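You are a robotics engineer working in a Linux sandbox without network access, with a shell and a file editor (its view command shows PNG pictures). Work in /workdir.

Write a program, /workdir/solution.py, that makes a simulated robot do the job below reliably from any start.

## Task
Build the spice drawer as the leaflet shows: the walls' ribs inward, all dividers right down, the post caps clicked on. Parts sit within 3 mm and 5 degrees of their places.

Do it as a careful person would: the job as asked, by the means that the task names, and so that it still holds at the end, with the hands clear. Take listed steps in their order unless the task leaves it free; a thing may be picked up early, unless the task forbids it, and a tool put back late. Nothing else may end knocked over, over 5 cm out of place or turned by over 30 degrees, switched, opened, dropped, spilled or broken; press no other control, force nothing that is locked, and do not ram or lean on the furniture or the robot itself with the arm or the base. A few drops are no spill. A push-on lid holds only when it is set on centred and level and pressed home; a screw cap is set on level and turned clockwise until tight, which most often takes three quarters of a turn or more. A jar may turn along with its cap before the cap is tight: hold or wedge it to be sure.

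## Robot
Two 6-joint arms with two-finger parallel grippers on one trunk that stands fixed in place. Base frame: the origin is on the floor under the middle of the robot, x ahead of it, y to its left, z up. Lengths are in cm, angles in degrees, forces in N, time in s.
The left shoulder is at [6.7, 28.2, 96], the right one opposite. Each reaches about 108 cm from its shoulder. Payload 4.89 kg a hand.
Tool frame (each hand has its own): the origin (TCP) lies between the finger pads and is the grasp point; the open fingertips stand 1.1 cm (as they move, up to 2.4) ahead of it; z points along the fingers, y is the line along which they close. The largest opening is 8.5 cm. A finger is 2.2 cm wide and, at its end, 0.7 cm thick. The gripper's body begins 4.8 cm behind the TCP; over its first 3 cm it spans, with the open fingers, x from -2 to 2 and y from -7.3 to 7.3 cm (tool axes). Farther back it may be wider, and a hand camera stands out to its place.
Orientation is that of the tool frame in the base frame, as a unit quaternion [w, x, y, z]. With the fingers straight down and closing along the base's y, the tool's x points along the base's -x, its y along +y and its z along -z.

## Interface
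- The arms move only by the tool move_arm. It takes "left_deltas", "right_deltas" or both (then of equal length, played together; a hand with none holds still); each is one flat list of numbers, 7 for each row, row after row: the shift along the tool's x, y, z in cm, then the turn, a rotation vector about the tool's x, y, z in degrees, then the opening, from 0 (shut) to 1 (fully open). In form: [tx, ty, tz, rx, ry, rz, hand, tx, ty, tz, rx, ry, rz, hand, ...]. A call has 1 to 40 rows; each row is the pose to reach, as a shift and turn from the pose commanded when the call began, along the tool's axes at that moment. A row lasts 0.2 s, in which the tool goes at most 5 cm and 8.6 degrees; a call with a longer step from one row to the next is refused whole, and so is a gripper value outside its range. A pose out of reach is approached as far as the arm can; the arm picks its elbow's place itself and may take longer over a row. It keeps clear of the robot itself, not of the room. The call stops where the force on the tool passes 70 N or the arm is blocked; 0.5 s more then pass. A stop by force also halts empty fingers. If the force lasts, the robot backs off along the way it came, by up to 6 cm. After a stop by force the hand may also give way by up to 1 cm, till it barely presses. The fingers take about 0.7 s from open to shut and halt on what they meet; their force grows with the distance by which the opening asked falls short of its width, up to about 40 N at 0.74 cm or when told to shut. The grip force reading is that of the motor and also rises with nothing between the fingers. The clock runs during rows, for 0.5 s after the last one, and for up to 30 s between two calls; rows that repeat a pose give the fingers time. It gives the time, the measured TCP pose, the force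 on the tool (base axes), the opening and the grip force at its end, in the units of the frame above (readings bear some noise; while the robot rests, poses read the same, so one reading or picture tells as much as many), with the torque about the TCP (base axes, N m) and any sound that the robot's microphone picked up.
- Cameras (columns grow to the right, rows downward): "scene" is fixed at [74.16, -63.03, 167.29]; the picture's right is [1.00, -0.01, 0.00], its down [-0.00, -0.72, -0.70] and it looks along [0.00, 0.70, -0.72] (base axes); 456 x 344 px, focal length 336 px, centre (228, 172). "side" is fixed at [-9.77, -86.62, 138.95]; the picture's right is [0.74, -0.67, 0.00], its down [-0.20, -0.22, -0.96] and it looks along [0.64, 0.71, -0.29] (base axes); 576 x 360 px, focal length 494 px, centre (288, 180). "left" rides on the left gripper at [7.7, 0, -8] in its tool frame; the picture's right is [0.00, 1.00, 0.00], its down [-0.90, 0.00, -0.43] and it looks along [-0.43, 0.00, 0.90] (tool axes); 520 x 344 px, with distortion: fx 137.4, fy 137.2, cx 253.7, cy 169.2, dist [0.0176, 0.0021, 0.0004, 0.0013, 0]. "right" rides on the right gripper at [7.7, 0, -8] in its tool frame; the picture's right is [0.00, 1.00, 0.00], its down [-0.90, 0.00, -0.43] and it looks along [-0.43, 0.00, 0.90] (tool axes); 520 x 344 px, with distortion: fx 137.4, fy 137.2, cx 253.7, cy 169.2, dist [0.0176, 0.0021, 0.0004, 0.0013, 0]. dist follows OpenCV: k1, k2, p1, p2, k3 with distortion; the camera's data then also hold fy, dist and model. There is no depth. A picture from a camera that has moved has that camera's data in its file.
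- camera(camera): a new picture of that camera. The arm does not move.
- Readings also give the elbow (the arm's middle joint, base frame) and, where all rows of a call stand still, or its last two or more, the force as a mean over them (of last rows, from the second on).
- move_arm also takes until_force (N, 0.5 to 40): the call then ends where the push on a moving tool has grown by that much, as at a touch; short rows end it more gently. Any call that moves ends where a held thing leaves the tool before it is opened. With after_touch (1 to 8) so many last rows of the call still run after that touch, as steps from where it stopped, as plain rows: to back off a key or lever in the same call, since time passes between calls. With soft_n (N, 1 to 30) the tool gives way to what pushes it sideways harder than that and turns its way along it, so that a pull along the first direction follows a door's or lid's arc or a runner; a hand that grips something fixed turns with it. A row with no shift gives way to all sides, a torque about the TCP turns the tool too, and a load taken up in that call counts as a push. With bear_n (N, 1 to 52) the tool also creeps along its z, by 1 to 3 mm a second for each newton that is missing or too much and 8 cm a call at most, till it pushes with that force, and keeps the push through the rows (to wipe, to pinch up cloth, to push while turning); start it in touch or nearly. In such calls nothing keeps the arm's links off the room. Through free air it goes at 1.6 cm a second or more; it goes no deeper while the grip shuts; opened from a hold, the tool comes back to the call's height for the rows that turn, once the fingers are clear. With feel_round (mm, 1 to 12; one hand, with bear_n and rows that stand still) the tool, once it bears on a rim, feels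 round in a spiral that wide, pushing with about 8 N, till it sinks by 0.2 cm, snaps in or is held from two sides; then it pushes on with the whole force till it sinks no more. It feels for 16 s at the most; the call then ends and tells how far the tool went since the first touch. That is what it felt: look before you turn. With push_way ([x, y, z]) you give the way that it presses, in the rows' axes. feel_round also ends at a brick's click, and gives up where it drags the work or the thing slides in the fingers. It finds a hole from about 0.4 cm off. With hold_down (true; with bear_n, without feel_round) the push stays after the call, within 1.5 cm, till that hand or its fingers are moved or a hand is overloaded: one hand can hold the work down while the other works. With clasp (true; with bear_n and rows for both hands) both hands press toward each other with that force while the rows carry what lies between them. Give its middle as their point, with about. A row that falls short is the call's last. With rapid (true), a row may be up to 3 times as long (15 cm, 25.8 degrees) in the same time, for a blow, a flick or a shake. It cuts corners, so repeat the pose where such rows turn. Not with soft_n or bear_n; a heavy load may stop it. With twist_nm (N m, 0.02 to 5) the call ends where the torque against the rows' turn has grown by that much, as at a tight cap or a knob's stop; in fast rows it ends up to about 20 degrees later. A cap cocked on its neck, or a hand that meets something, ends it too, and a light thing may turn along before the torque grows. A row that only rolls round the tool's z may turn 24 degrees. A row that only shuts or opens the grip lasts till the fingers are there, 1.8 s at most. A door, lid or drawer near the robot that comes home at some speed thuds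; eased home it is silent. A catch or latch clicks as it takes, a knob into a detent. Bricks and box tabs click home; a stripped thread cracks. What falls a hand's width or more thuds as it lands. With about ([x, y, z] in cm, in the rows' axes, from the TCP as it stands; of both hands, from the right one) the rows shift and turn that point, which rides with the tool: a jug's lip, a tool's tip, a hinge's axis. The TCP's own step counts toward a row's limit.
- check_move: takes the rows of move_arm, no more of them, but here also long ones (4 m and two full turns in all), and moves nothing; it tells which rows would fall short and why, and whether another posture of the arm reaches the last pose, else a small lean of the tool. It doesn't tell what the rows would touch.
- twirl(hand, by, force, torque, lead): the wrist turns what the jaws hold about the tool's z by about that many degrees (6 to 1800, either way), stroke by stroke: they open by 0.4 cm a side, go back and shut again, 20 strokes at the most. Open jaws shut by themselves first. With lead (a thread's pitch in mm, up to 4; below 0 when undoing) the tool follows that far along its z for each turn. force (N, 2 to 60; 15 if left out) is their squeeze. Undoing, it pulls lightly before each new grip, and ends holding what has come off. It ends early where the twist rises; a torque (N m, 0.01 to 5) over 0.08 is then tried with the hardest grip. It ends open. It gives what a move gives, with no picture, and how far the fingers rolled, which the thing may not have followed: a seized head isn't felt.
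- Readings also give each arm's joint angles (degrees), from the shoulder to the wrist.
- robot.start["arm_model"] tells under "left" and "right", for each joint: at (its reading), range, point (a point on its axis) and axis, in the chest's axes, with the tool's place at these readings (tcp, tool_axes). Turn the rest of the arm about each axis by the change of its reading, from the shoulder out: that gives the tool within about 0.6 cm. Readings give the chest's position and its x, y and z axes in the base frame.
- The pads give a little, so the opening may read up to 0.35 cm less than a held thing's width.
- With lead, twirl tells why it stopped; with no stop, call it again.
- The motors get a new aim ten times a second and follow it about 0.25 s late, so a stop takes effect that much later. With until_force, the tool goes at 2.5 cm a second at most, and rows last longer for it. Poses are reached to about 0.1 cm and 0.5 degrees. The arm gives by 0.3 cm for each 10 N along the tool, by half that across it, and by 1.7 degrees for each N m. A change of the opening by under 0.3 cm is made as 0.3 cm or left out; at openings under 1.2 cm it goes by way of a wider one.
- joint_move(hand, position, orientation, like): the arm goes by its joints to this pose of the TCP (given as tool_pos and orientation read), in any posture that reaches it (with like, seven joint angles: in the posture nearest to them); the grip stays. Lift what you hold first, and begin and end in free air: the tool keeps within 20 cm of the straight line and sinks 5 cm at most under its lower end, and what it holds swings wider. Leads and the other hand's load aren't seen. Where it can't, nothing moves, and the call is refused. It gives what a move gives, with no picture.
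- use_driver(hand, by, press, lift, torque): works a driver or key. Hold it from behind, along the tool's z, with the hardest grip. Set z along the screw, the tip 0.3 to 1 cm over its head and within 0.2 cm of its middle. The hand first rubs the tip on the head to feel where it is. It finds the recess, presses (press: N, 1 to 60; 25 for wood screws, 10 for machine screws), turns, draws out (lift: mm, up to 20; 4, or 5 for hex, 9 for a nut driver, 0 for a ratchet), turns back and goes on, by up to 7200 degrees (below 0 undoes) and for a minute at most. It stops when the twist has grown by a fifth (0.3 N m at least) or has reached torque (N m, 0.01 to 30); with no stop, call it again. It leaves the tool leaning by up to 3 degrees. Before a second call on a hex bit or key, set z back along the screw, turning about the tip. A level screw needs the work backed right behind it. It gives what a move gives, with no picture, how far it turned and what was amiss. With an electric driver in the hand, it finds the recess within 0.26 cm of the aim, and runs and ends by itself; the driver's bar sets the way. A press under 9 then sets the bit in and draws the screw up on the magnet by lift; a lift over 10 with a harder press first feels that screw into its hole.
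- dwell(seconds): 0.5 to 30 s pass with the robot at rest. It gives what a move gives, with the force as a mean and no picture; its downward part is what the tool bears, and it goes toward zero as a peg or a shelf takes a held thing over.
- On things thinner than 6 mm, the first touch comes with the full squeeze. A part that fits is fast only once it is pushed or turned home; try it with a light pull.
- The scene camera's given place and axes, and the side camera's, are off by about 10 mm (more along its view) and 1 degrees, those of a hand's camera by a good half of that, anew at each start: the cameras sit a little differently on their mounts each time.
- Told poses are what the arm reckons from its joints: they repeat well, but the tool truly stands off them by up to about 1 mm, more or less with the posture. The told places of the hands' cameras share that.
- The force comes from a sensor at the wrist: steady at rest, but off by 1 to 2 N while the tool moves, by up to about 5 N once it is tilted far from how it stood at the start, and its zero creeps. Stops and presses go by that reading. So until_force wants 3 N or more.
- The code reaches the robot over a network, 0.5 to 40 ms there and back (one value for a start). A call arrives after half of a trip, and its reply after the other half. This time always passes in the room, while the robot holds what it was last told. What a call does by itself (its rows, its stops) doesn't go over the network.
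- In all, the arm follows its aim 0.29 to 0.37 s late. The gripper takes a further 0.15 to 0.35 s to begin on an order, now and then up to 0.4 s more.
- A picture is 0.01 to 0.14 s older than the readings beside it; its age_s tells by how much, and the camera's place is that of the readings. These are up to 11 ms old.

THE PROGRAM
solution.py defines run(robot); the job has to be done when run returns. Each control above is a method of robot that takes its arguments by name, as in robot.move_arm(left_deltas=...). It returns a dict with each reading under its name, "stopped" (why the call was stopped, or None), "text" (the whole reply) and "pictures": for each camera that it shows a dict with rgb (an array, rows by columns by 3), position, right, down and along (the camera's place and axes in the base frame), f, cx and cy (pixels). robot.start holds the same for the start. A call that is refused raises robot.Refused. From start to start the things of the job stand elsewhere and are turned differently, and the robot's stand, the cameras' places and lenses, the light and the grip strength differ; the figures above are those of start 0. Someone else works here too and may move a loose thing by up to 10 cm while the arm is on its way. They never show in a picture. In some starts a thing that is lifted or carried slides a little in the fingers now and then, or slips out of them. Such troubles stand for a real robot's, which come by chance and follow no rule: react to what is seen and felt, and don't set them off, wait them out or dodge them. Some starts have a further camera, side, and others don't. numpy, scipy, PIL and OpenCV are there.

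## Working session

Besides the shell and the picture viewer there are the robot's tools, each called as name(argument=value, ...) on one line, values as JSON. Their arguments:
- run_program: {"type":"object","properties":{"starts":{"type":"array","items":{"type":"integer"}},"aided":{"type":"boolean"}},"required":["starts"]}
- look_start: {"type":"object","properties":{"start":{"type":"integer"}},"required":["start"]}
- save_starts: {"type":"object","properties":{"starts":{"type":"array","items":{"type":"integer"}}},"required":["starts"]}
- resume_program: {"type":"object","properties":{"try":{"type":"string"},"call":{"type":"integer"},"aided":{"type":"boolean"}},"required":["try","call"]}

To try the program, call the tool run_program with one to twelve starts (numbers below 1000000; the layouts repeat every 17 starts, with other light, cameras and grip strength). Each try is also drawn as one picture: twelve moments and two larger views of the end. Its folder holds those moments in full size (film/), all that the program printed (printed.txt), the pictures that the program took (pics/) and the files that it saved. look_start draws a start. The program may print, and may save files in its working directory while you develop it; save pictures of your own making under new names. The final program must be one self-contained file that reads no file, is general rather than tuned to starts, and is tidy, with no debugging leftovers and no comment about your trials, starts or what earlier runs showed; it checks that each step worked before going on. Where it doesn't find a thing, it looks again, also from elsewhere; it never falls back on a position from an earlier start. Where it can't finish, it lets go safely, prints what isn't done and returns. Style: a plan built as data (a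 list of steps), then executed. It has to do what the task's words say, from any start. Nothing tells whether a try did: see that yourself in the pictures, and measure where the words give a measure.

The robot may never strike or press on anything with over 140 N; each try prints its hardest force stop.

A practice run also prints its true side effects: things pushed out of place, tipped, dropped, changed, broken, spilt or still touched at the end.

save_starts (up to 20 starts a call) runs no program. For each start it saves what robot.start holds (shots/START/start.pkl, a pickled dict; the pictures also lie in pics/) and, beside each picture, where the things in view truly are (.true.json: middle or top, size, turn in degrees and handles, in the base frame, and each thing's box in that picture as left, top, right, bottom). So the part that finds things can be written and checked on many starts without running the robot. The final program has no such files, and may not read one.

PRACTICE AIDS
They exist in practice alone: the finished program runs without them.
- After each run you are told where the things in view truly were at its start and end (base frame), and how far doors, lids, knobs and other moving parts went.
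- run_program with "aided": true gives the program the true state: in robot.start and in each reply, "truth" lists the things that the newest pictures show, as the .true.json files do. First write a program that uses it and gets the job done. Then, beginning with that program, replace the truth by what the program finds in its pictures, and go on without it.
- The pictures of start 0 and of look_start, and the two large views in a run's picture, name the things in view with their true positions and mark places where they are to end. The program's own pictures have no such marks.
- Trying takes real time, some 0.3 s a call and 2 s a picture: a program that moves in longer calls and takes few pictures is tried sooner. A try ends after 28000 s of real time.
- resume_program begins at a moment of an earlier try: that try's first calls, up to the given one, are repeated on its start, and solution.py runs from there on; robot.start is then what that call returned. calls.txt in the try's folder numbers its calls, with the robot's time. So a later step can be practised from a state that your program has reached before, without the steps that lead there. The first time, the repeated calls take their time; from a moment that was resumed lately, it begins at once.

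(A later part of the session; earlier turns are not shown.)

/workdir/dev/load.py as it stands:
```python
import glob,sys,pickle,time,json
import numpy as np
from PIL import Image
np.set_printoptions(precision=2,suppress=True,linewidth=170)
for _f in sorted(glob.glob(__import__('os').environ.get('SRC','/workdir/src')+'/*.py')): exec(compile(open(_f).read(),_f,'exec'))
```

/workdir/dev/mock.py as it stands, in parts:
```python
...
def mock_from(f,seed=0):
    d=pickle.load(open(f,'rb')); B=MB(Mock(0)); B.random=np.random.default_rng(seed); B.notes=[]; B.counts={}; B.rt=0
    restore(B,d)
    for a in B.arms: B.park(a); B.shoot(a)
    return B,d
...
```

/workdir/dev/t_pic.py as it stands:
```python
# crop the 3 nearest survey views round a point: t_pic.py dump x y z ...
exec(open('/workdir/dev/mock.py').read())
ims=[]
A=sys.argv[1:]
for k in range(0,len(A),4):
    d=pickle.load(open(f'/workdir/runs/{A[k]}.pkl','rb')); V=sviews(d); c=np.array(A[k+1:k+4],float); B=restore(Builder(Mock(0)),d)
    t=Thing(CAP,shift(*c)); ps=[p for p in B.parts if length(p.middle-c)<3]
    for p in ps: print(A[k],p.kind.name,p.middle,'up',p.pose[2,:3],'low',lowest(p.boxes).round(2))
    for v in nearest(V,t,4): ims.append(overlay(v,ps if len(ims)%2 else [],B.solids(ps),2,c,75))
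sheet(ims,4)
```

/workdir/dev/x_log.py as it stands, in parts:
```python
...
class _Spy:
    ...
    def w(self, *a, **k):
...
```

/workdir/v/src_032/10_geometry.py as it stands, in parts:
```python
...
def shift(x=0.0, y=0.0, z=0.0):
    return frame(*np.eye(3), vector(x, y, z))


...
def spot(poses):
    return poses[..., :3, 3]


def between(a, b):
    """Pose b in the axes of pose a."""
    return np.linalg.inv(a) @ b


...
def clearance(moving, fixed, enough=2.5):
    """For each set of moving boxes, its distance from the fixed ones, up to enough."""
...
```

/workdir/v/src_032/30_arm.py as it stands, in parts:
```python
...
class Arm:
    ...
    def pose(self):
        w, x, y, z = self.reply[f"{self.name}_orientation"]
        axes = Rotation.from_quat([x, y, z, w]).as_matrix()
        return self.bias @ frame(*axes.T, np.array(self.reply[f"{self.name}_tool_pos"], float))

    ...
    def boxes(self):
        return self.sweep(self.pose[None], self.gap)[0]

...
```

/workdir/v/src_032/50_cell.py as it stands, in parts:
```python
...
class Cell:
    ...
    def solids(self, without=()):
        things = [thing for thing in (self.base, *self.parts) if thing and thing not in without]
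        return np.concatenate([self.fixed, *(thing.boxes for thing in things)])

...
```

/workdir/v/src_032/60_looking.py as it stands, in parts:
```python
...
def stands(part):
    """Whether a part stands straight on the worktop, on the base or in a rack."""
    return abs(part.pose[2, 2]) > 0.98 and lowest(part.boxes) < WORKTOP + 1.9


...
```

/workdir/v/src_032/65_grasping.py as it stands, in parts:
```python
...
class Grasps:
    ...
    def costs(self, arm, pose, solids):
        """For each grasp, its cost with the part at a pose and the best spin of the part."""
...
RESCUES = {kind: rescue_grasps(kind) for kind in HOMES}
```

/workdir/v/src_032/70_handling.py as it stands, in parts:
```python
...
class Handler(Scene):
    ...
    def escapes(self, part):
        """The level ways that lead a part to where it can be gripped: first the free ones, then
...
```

```bash
cd /workdir; export OMP_NUM_THREADS=1 OPENBLAS_NUM_THREADS=1; grep -c "left the tool" runs/041_start*/log.txt | tr '\n' ' '; echo; for s in 176 180; do grep "!!\|drag\|wipe" runs/041_start$s/log.txt | cut -c1-140 | tail -9; ls runs/041_start$s/s*.pkl | tail -3; done; grep "left the tool" runs/041_start181/log.txt | cut -c1-150; cat > /tmp/t_g.py <<'EOF'
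exec(open('/workdir/dev/mock.py').read()); np.set_printoptions(precision=2,suppress=True,linewidth=200)
for f in sys.argv[1:]:
  B,d=mock_from(f'/workdir/runs/{f}.pkl'); print(f,spot(B.layout),spot(B.base.pose))
  for p in B.parts:
    if stands(p) and abs(spot(between(B.layout,p.pose))[1])>20.5: continue
    print(p.kind.name,spot(between(B.layout,shift(*p.middle))),'up',p.pose[:3,2],'x',p.pose[:3,0],'room',clearance(p.boxes[None],B.solids([p])),[round(float(B.costs(p,p.pose,g).min()),1) for g in RESCUES[p.kind]])
    print(' ways',[w.round(1)[:2].tolist() for w in B.escapes(p)][:8])
EOF
A=$(ls runs/041_start176/s*.pkl | tail -1 | sed 's/runs.//;s/.pkl//'); B=$(ls runs/041_start180/s*.pkl | tail -1| sed 's/runs.//;s/.pkl//'); python /tmp/t_g.py $A $B; python dev/t_pic.py $A 79.5 -24.5 93.4 $B 75.9 -9.2 93.5
```

```text
runs/041_start175/log.txt:4 runs/041_start176/log.txt:3 runs/041_start177/log.txt:5 runs/041_start178/log.txt:3 runs/041_start179/log.txt:3 runs/041_start180/log.txt:4 runs/041_start181/log.txt:0 runs/041_start182/log.txt:4 runs/041_start183/log.txt:5 runs/041_start184/log.txt:4 
[1886.1 c893]  drag cross divider@[ 79.42 -25.48  91.15]
[1886.1 c893]  !! Lost no hand can take a cross divider from where it lies
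[2183.7 c1033]  !! Lost a cross divider is missing
[2290.3 c1082]  drag cross divider@[ 79.42 -25.48  91.13]
[2290.3 c1082]  !! Lost no hand can take a cross divider from where it lies
[2396.2 c1130]  drag cross divider@[ 79.44 -25.46  91.12]
[2396.2 c1130]  !! Lost no hand can take a cross divider from where it lies
[2504.7 c1178]  drag cross divider@[ 79.4  -25.46  91.13]
[2504.7 c1178]  !! Lost no hand can take a cross divider from where it lies
runs/041_start176/s1078.pkl
runs/041_start176/s1126.pkl
runs/041_start176/s1174.pkl
[1359.1 c657]   wipe left [3. 0. 0.] went [ 2.83 -0.07 -0.03] tilt 0 F [-4.1, -2.5, 11.0]
[1522.5 c726]    !! Lost a cross divider slipped out of the right hand
[1778.0 c838]    !! Lost a cross divider slipped out of the right hand
[1880.9 c889]  drag cross divider@[76.   -8.44 95.97]
[1880.9 c889]  !! Lost no hand can take a cross divider from where it lies
[1986.0 c935]  drag cross divider@[75.96 -8.42 95.87]
[1986.0 c935]  !! Lost no hand can take a cross divider from where it lies
[2096.0 c983]  drag cross divider@[75.98 -8.4  95.88]
[2096.0 c983]  !! Lost no hand can take a cross divider from where it lies
runs/041_start180/s0885.pkl
runs/041_start180/s0931.pkl
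runs/041_start180/s0979.pkl
041_start176/s1174 [77.28 -7.   92.6 ] [73.64 -7.07 92.55]
cross divider [  2.23 -17.47   0.75] up [0.02 0.41 0.91] x [ 1.   -0.05 -0.  ] room [-0.07] [inf, inf, inf, inf]
 ways []
041_start180/s0979 [77.39  7.94 92.61] [73.65  8.03 92.52]
cross divider [ -1.41 -17.11   0.76] up [-0.01 -0.3  -0.95] x [ 1.   -0.03 -0.  ] room [-0.12] [inf, inf, inf, inf]
 ways []
041_start176/s1174 cross divider [ 79.48 -24.47  93.35] up [-0.   -0.41  0.91] low 90.93
041_start180/s0979 cross divider [75.97 -9.17 93.37] up [-0.    0.3  -0.95] low 90.89
```

View /workdir/v/a.png

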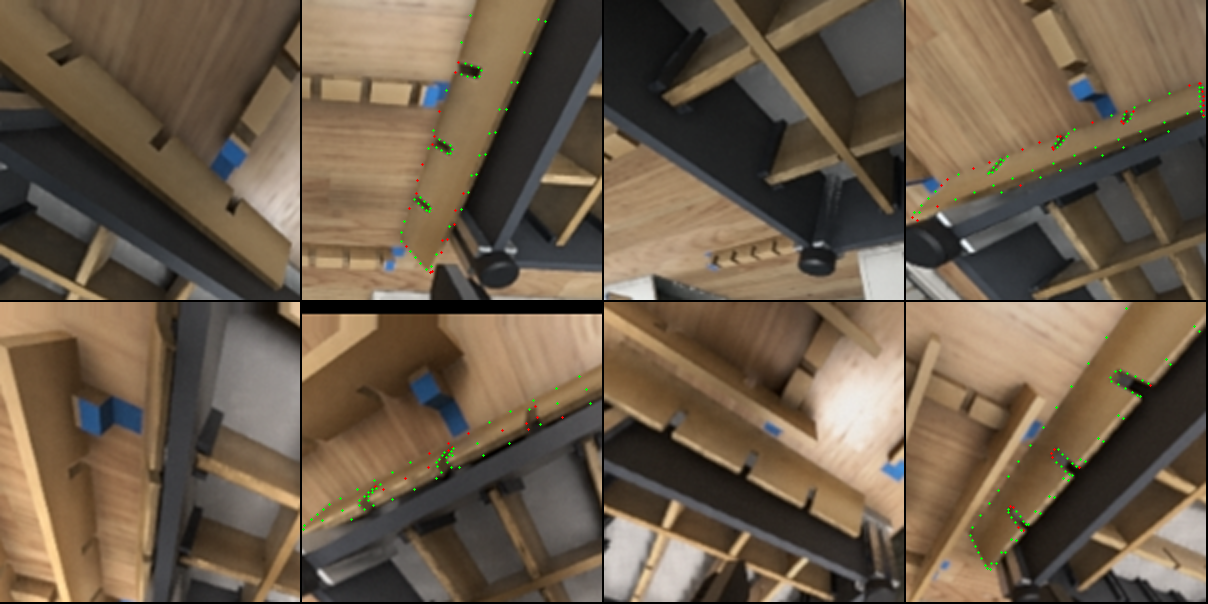

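```bash
cd /workdir && ls && ls v | tail -20 && wc -l src/* && cat build.sh && diff <(cat v/final_031.py) <(./build.sh >/dev/null 2>&1; cat solution.py)
```

```text
__pycache__
build.sh
dev
mont.py
pics
runs
shots
solution.py
src
start0
up.py
v
src_022
src_024
src_027
src_030
src_031
src_032
stock1.pkl
stock11.pkl
stock12.pkl
stock13.pkl
stock14.pkl
stock15.pkl
stock16.pkl
stock2.pkl
stock3.pkl
stock4.pkl
stock7.pkl
stock8.pkl
stock9.pkl
survey.pkl
   32 src/00_head.py
  148 src/10_geometry.py
  126 src/20_kit.py
  184 src/30_arm.py
  369 src/40_vision.py
  125 src/50_cell.py
  333 src/60_looking.py
   96 src/65_grasping.py
  317 src/70_handling.py
  279 src/75_building.py
   31 src/80_plan.py
 2040 total
#!/bin/bash
# build.sh [dev files...]
cd /workdir; python - "$@" <<'P'
import sys,glob
fs=sorted(glob.glob('src/*.py'))+sys.argv[1:]
open('solution.py','w').write('\n\n\n'.join(open(f).read().strip('\n') for f in fs)+'\n')
P
python -m py_compile solution.py; wc -l solution.py
1491c1491,1492
<         """The level ways, short ones first, that lead a part to where it can be gripped."""
---
>         """The level ways that lead a part to where it can be gripped: first the free ones, then
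>         those on which it has to ride up a little, and of each the short ones first."""
1493,1495c1494,1496
<         heading, distance = grid(range(0, 360, 30), (3, 5, 8, 12, 16))
<         for way in spot(turn(z=heading) @ shift(x=distance)):
<             poses = shift(*np.linspace(0, way, 9).T) @ shift(z=0.3) @ part.pose
---
>         distance, lift, heading = grid((3, 5, 8, 12, 16), (0.3, 1), range(0, 360, 30))
>         for way, rise in zip(spot(turn(z=heading) @ shift(x=distance)), lift):
>             poses = shift(*np.linspace(0, way, 9).T) @ shift(z=rise) @ part.pose
```

```bash
cd /workdir && cat src/65_grasping* src/70_handling*
```

```text
# ---------------------------------------------------------------------------------- grasping

APPROACH = 5.5

# Poses of the shut hand over a point that it presses on, with the lowest edge of its tips there.
TAMPS = chain(turn(z=np.arange(0, 360, 30)),
              [turn(y=tilt) @ shift(x=-np.sign(tilt)) for tilt in range(-45, 46, 15)],
              DOWN @ shift(z=-fingertip(0)))


def headroom(kind, pose, solids):
    """How far a part has to rise from a pose to be clear of the solids."""
    rises = np.arange(2.5, 10.1, 0.5)
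    clear = clearance(shift(z=rises)[:, None] @ pose @ kind.solids, solids) > 0.95
    return rises[np.argmax(clear)]


def awkwardness(arm, tools, opening, solids, rise):
    """For each tool pose, how hard it is to come in along the fingers and to rise from there."""
    ways = [*(tools @ shift(z=-back) for back in np.linspace(0, APPROACH, 4)),
            *(shift(z=up) @ tools for up in np.linspace(rise, 0, 3, endpoint=False))]
    angles, reached = arm.posture(np.array(ways))
    cost = np.where(reached.all(0), 8 * np.maximum(0.65 - angles[..., 2].min(0), 0), np.inf)
    margins = np.r_[[0.5] * 4, [0] * 8, [0.3] * 4][:, None, None]
    for way in ways:
        left = np.isfinite(cost)
        if left.any():
            room = clearance(swollen(arm.sweep(way[left], opening), margins), solids, 0.5)
            cost[left] += np.where(room > 0.1, 0.2 / np.maximum(room, 0.1) - 0.4, np.inf)
    return cost


def pinches(x, z, tilt, width, push=0):
    """Tool poses that bring the fingertips, shut on a width along y, to points of the xz plane."""
    return shift(x, 0, z) @ turn(y=tilt) @ DOWN @ shift(z=push - fingertip(width))


class Grasps:
    """Tool poses, in a part's axes, that grip it by one width, and what speaks against each."""

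    def __init__(self, kind, width, sides, tools, flaws):
        self.kind, self.width, self.opening = kind, width, width + 1
        tools = chain(sides, tools)
        free = clearance(tools[:, None] @ hand_boxes(self.opening), kind.solids) > 0.1
        self.tools, self.flaws = tools[free], np.resize(flaws, len(tools))[free]

    def costs(self, arm, pose, solids):
        """For each grasp, its cost with the part at a pose and the best spin of the part."""
        spins = self.kind.spins
        costs = awkwardness(arm, chain(pose, spins, self.tools), self.opening,
                            np.concatenate([solids, pose @ self.kind.solids]),
                            headroom(self.kind, pose, solids)).reshape(len(spins), -1)
        return costs.min(0), spins[costs.argmin(0)]


def building_grasps(kind):
    """The grasps by which a part can be built in."""
    if kind is POST:
        z, push, tilt = grid((5.8, 4.9, 4, 3, 2, 1.2, 0.4), (1, 0.3, -0.45), range(-120, 121, 15))
        x, flaws = 0, abs(tilt) / 60 + (1 - push) ** 2 + abs(z - 4.5) / 4
    elif kind is CAP:
        tilt, lift = grid(range(-48, 49, 6), (0.3, 0.55))
        x, push = -np.sin(np.radians(tilt)), 0
        z, flaws = lift + 1.1 * abs(x), abs(tilt) / 30 + 6 * (lift - 0.3)
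    else:
        x, depth, tilt = grid(np.arange(-3, 4) * 2.91, (2.9, 1.8), range(-48, 49, 8))
        z, push = kind.height - depth, 0
        flaws = abs(tilt) / 30 + (x / 5.8) ** 2 + 2.9 - depth
    return Grasps(kind, kind.width, kind.flips[::2], pinches(x, z, tilt, kind.width, push), flaws)


def rescue_grasps(kind):
    """Further sets of grasps, by which a fallen part is taken up for the other hand."""
    usual = GRASPS[kind]
    upturned = Grasps(kind, kind.width, kind.flips[1], usual.tools, usual.flaws)
    if kind is POST:
        return [usual, upturned]
    if kind is CAP:
        tilt = np.r_[-120:-59:15, 60:121:15]
        by_rim = Grasps(kind, kind.width, np.eye(4), pinches(0, 0.6, tilt, kind.width, 0.4), 1)
        return [usual, upturned, by_rim]
    x, tilt = grid(np.arange(-5, 6) * 2.1, range(-45, 46, 15))
    flaws = abs(tilt) / 20 + (x / 6) ** 2
    by_brim = Grasps(kind, kind.width, chain(kind.flips[:2], turn(z=[0, 180])),
                     pinches(x, kind.height - 1.2, tilt, kind.width), flaws + 2)
    sides = chain(shift(z=kind.height / 2), turn(x=[90, -90]), turn(z=[0, 180]))
    z = 0.13 - kind.width / 2 + 1.1 * abs(np.sin(np.radians(tilt)))
    rolls = np.array([0, -14, 14])
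    rolled = turn(x=rolls) @ shift(z=-0.9 * kind.height / 2 * abs(np.sin(np.radians(rolls))))
    by_edges = Grasps(kind, kind.height, sides, chain(rolled, pinches(x, z, tilt, kind.height)),
                      np.add.outer(abs(rolls) / 4, flaws).ravel())
    return [usual, upturned, by_brim, by_edges]


GRASPS = {kind: building_grasps(kind) for kind in HOMES}
RESCUES = {kind: rescue_grasps(kind) for kind in HOMES}
# ---------------------------------------------------------------------------------- handling
# A place is a pose in the base's axes.

AWKWARD = 6
PARTED = 11

# How a part may have slid between the fingers, in tool axes.
SLIPS = np.concatenate([shift(z=1) @ turn(y=[-16, -12, -8, -4, 4, 8, 12, 16]) @ shift(z=-1),
                        shift(x=[-1, 1, 0, 0, 0], z=[0, 0, -1, 1, 2])])


class Handler(Scene):
    """Takes parts up and sets them down."""

    def costs(self, part, pose, grasps=None, without=()):
        """For each arm and grasp, the cost of taking the part from a pose or setting it there."""
        grasps, solids = grasps or GRASPS[part.kind], self.solids([part, *without])
        return np.array([grasps.costs(arm, pose, solids)[0] for arm in self.arms])

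    def rests(self, part, count=40):
        """Free places on or beside the base where a part can be left for a while."""
        kind = part.kind
        x, y, yaw = grid(np.arange(-15, 7, 3), np.arange(-42, 43, 6), np.arange(0, 360, 45))
        level = np.where((abs(x) < 10) & (abs(y) < 13), 0, -1.6)
        stance = shift(z=1.4) @ turn(y=90) @ shift(z=-3.5) if kind is POST else np.eye(4)
        places = shift(x, y, level) @ turn(z=yaw) @ stance
        places = places[(yaw < 360 / len(kind.spins)) | (kind is POST)]
        boxes = (shift(z=1.2) @ self.base.pose @ places)[:, None] @ kind.solids
        inland = spot(between(self.layout, boxes))[:, 0, 0] > -15.5
        places = places[inland & (clearance(boxes, self.solids([part])) > 1.15)]
        order = np.argsort(length(spot(places)) + self.random.uniform(0, 12, len(places)))
        return places[order[:count]]

    def scheme(self, part, place):
        """The arm, set of grasps and grasp that take a part up for a place, and the rest that
        it needs on the way for a new grip, if any. Where no hand can take it, the nearer arm
        comes with no grasps."""
        grasps = GRASPS[part.kind]
        taking = self.costs(part, part.pose) + grasps.flaws
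        setting = self.costs(part, self.base.pose @ place)
        options = [(taking + setting, grasps, None)]
        if options[0][0].min() > AWKWARD and np.isfinite(taking.min()):
            for rest in self.rests(part):
                resting = self.costs(part, self.base.pose @ rest)
                onward = (resting + grasps.flaws + setting).min() + 2
                options.append((taking + resting + onward, grasps, rest))
        if all(np.isinf(costs.min()) for costs, *_ in options):
            onward = np.minimum(setting.min(1, keepdims=True), AWKWARD)[::-1]
            options = [(self.costs(part, part.pose, grasps) + grasps.flaws + onward, grasps, None)
                       for grasps in RESCUES[part.kind]]
        costs, grasps, rest = min(options, key=lambda option: option[0].min())
        if np.isinf(costs.min()):
            return self.arms[int(part.middle[1] < 0)], None, None, None
        arm, grasp = np.unravel_index(costs.argmin(), costs.shape)
        return self.arms[arm], grasps, grasp, rest

    def graspable(self, part, pose, without=()):
        return any(np.isfinite(self.costs(part, pose, grasps, without).min())
                   for grasps in RESCUES[part.kind])

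    def escapes(self, part):
        """The level ways that lead a part to where it can be gripped: first the free ones, then
        those on which it has to ride up a little, and of each the short ones first."""
        solids = self.solids([part])
        distance, lift, heading = grid((3, 5, 8, 12, 16), (0.3, 1), range(0, 360, 30))
        for way, rise in zip(spot(turn(z=heading) @ shift(x=distance)), lift):
            poses = shift(*np.linspace(0, way, 9).T) @ shift(z=rise) @ part.pose
            room = clearance(poses[:, None] @ part.kind.solids, solids)
            x, y, _ = spot(between(self.layout, shift(*(part.middle + way))))
            if (room.min() > min(room[0], 0) - 0.15 and x > -15 and y < 42
                    and self.graspable(part, shift(*(0.8 * way)) @ part.pose)):
                yield way

    def drag(self, part):
        """Bears on a wedged part with a shut hand and draws it to where it can be gripped.
        Returns False if there is no way to do so."""
        solids, body = self.solids([part]), part.boxes[0]
        upmost = np.argmax(abs(unit(body[:3, :3].T)[:, 2]))
        crown = spot(body) + body[:3, upmost] * np.sign(body[2, upmost])
        tools = shift(*crown) @ shift(z=0.3) @ TAMPS
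        for way in self.escapes(part):
            stages = shift(*np.linspace(0, way, 5).T)
            costs = np.array([sum(awkwardness(arm, stage @ tools, 0, solids, 3) for stage in stages)
                              for arm in self.arms]) + 20 * (1 + tools[:, 2, 2])
            if np.isfinite(costs.min()):
                break
        else:
            return False
        arm, best = np.unravel_index(costs.argmin(), costs.shape)
        arm, tool = self.arms[arm], tools[best]
        arm.grip(0)
        self.travel(arm, tool @ shift(z=-4))
        self.make_way(arm, stages @ tool)
        arm.feel(tool @ shift(z=1.2), 4)
        if not arm.reply["stopped"]:
            raise Lost(f"a {part.kind.name} is not where it was")
        arm.wipe(way, 12)
        self.back_out(arm, 3)
        settle(part, loose_doubt(part), self.look(arm, [part], 3), solids, 2,
               between(part.pose, stages @ part.pose))
        return True

    def move_aside(self, part):
        """Takes a loose part to a rest."""
        rests = self.rests(part)
        if not len(rests):
            raise Trouble(f"there is no room to set a {part.kind.name} down")
        rest = min(rests, key=lambda rest: self.costs(part, self.base.pose @ rest).min())
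        self.leave(self.fetch(part, rest), rest)

    def unwedge(self, part):
        """Makes room for the fingers at a part, by moving it or a loose neighbour."""
        if self.drag(part):
            return
        gaps = {other: clearance(part.boxes[None], other.boxes)[0] for other in self.parts}
        near = [other for other in sorted(gaps, key=gaps.get) if other is not part
                and gaps[other] < 2.4 and self.graspable(other, other.pose)]
        for hindering in [[other] for other in near] + [near]:
            if hindering and self.graspable(part, part.pose, hindering):
                return self.move_aside(hindering[0])
        raise Lost(f"no hand can take a {part.kind.name} from where it lies")

    def locate(self, part, views):
        """Fits a loose part to new views of it."""
        others = self.solids([part])
        mark = settle(part, loose_doubt(part), views, others, 3)
        confirmed, shown = evidence(part, part.kind.outline, views[-1:], others)
        if mark < SEEN or confirmed < 0.2 * shown - 3:
            raise Lost(f"a {part.kind.name} is not where it was")
        part.pose = shift(z=max(WORKTOP - lowest(part.boxes), 0)) @ part.pose

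    def inspect(self, arm, part, count=2, avoid=()):
        """Looks closely at a loose part to find its pose and which way up it is."""
        views = self.look(arm, [part], count, avoid=avoid)
        if part.kind is not CAP and not stands(part):
            settle(part, loose_doubt(part), views, self.solids([part]), 2, part.kind.flips)
        self.locate(part, views)
        if part.kind is CAP and upturned(part, views, self.solids([part])):
            part.pose = part.pose @ CAP.flips[1]
        return views

    def clasp(self, arm, tool, width):
        """Moves in along the fingers and shuts them on something of that width. Where that
        fails, draws the hand back the way it came."""
        start, opening = arm.aim, arm.opening
        arm.glide(arm.line(tool @ shift(z=-3), 0.4))
        if arm.feel(tool, 6, 0.15) < 0.35:
            arm.grip(0)
            if max(width - 0.5, 0.3) < arm.gap < width + 0.3:
                return
            arm.grip(max(opening, arm.gap + 1))
        arm.feel(start, 10, 0.3)
        raise Lost(f"the {arm.name} hand missed its grip")

    def seize(self, arm, part, grasps, tool, views):
        """Grips a part with the tool at a pose in the part's axes."""
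        arm.grip(grasps.opening)
        back = PARTED if self.other(arm).held else APPROACH
        self.travel(arm, part.pose @ tool @ shift(z=-back))
        self.locate(part, [*views, self.shoot(arm)])
        self.clasp(arm, part.pose @ tool, grasps.width)
        arm.held, arm.hold = part, np.linalg.inv(tool)

    def take(self, arm, part, grasps, grasp, views):
        solids = self.solids([part])
        spin = grasps.costs(arm, part.pose, solids)[1][grasp]
        self.seize(arm, part, grasps, spin @ grasps.tools[grasp], views)
        if arm.feel(shift(z=headroom(part.kind, part.pose, solids)) @ arm.aim, 20, 0.2) > 0.5:
            raise Trouble(f"a {part.kind.name} is stuck")

    def meeting(self, giver, place):
        """A tool pose at which the other hand can take the held part over for a place, and that
        hand's pose in the part's axes."""
        part, taker = giver.held, self.other(giver)
        grasps, giving = GRASPS[part.kind], np.linalg.inv(giver.hold)
        tools, way = chain(part.kind.spins, grasps.tools), shift(z=np.linspace(0, -PARTED, 4))
        setting = grasps.costs(taker, self.base.pose @ place, self.solids([part]))[0]
        room = clearance(tools[:, None] @ chain(way, hand_boxes(grasps.opening)),
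                         chain(giving, way, hand_boxes(giver.gap)))
        costs = np.resize(np.minimum(setting, 2 * AWKWARD) + grasps.flaws, len(tools))
        costs += np.where(room > 0.2, 2 / np.maximum(room, 0.2), np.inf)

        middles = self.random.uniform((-13, -10, 12), (-3, 10, 24), (6000, 3))
        turns = Rotation.random(len(middles), 0).as_rotvec(degrees=True)
        poses = self.layout @ from_twist(np.c_[middles, turns]) @ shift(z=-part.kind.height / 2)
        poses = poses[np.isfinite(giver.strain(poses[:, None] @ giving @ way).max(1))]
        for tool in tools[np.argsort(costs)[:min(60, np.isfinite(costs).sum())]]:
            out, into = poses[:, None] @ giving @ way, poses[:, None] @ tool @ way
            strain = (giver.strain(out) + taker.strain(into)).max(1) + 0.05 * poses[:, 2, 3]
            for k in np.argsort(strain)[:min(30, np.isfinite(strain).sum())]:
                apart = clearance(taker.sweep(into[k], WIDEST)[:, :4],
                                  np.concatenate(giver.sweep(out[k], WIDEST)), 5)
                rooms = self.room(giver, out[k], alone=True), self.room(taker, into[k], alone=True)
                if np.min(rooms) > 2 and apart.min() > 4:
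                    return out[k, 0], tool
        raise NoWay(f"the hands cannot meet to pass a {part.kind.name}")

    def hand_over(self, giver, place):
        """Passes the held part to the other hand, in a grip for the place. Returns that arm."""
        part, taker = giver.held, self.other(giver)
        for _ in range(3):
            pose, tool = self.meeting(giver, place)
            self.park(taker)
            self.travel(giver, pose)
            views = self.inspect(taker, part, 3, giver.boxes())
            before, giver.hold = giver.hold, between(giver.pose, part.pose)
            if length(to_twist(between(before, giver.hold))[3:]) < 15:
                self.seize(taker, part, GRASPS[part.kind], tool, views)
                self.let_go(giver, PARTED)
                self.park(giver)
                return taker
        raise Trouble(f"it is not clear which way up a {part.kind.name} is")

    def fetch(self, part, place):
        """Takes a part up with a grip that suits the place. Returns the arm."""
        for _ in range(6):
            self.sought = part
            views = self.inspect(self.scheme(part, place)[0], part)
            arm, grasps, grasp, rest = self.scheme(part, place)
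            if not grasps:
                self.unwedge(part)
                continue
            self.take(arm, part, grasps, grasp, views)
            if rest is not None:
                self.leave(arm, rest)
                continue
            if grasps is not GRASPS[part.kind] or np.isinf(self.aim_at(arm, place)[1]):
                arm = self.hand_over(arm, place)
            if np.isfinite(self.aim_at(arm, place)[1]):
                return arm
            self.put_aside(arm)
        raise Trouble(f"no good grip on a {part.kind.name} was found")

    def aim_at(self, arm, place):
        """The place as the held part is best turned for it, that turn's cost and the headroom."""
        part = arm.held
        places, solids = place @ part.kind.spins, self.solids([part])
        rise = headroom(part.kind, self.base.pose @ place, solids)
        costs = awkwardness(arm, self.tool_at(arm, places), GRASPS[part.kind].opening, solids, rise)
        return places[costs.argmin()], costs.min(), rise

    def tool_at(self, arm, place):
        return self.base.pose @ place @ np.linalg.inv(arm.hold)

    def hover(self, arm, place):
        """Holds the part over a place and measures it against the base with both cameras.
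        Returns the place as the part is turned for it, and the height."""
        part = arm.held
        for _ in range(3):
            place, cost, rise = self.aim_at(arm, place)
            if np.isinf(cost):
                raise Trouble(f"the grip on a {part.kind.name} does not suit its place")
            tools = shift(z=[rise, rise / 2, 0]) @ self.tool_at(arm, place)
            way = self.sweep(arm, np.array([*tools, tools[-1] @ shift(z=-APPROACH)]))
            self.travel(arm, tools[0])
            views = self.look(self.other(arm), [part, self.base], 2, [self.shoot(arm)],
                              np.concatenate(way))
            slips = between(arm.hold, SLIPS @ arm.hold)
            if self.measure(part, HELD_DOUBT, views, slips) < SEEN / 2:
                raise Lost(f"a {part.kind.name} is not where it was gripped")
            arm.hold = between(arm.pose, part.pose)
            miss = to_twist(between(tools[-1], self.tool_at(arm, place)))
            if length(miss[:3]) < 1 and length(miss[3:]) < 4:
                return place, rise
        raise Trouble(f"a {part.kind.name} does not hold still in the fingers")

    def measure(self, part, doubt, views, moves):
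        """Fits a part and the base together, so that their offset comes out precisely. Returns
        the quality of the part's fit."""
        self.find_frame(views)
        reconsider(part, doubt, views, self.solids([part]), 5, moves)
        doubts = {part: doubt, self.base: FLAT_DOUBT}
        for view in views[1:]:
            view.mount = Thing(None, view.mount.pose)
            doubts[view.mount] = SWAY_DOUBT
        refine(doubts, views, self.solids([part, self.base]), (2, 1.5, 1.5))
        return quality(part, views, self.solids([part]))

    def let_go(self, arm, back=APPROACH):
        arm.held = None
        arm.grip(arm.gap + 1)
        arm.feel(arm.aim @ shift(z=-back), 10, 0.3)

    def leave(self, arm, rest):
        """Sets the held part down at a rest."""
        rest = self.hover(arm, rest)[0]
        tool = self.tool_at(arm, rest)
        arm.glide(arm.line(shift(z=1.5) @ tool, 0.3))
        if arm.feel(shift(z=-0.3) @ tool, 4) > 0.8:
            raise Trouble("something is in the way of a part being set down")
        arm.held.pose = self.base.pose @ rest
        self.let_go(arm)

    def put_aside(self, arm):
        """Gets rid of the held part: at a rest, or else straight down till it touches."""
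        rests = self.rests(arm.held)
        costs = np.array([self.aim_at(arm, rest)[1] for rest in rests])
        for rest in rests[np.argsort(costs)[:2]]:
            try:
                return self.leave(arm, rest)
            except Trouble:
                if not arm.held:
                    raise
        arm.feel(shift(z=WORKTOP - lowest(arm.held.boxes)) @ arm.aim, 4, 0.2)
        return self.let_go(arm)

    def free_hands(self):
        for arm in self.arms:
            if not arm.held and arm.opening < arm.gap - 0.3:
                arm.grip(arm.gap + 1.5)
            if arm.held or arm.aim[2, 3] < WORKTOP + 18:
                self.back_out(arm)
        for arm in self.arms:
            if arm.held:
                self.put_aside(arm)
        for arm in sorted(self.arms, key=lambda arm: -arm.aim[2, 3]):
            self.park(arm)
```

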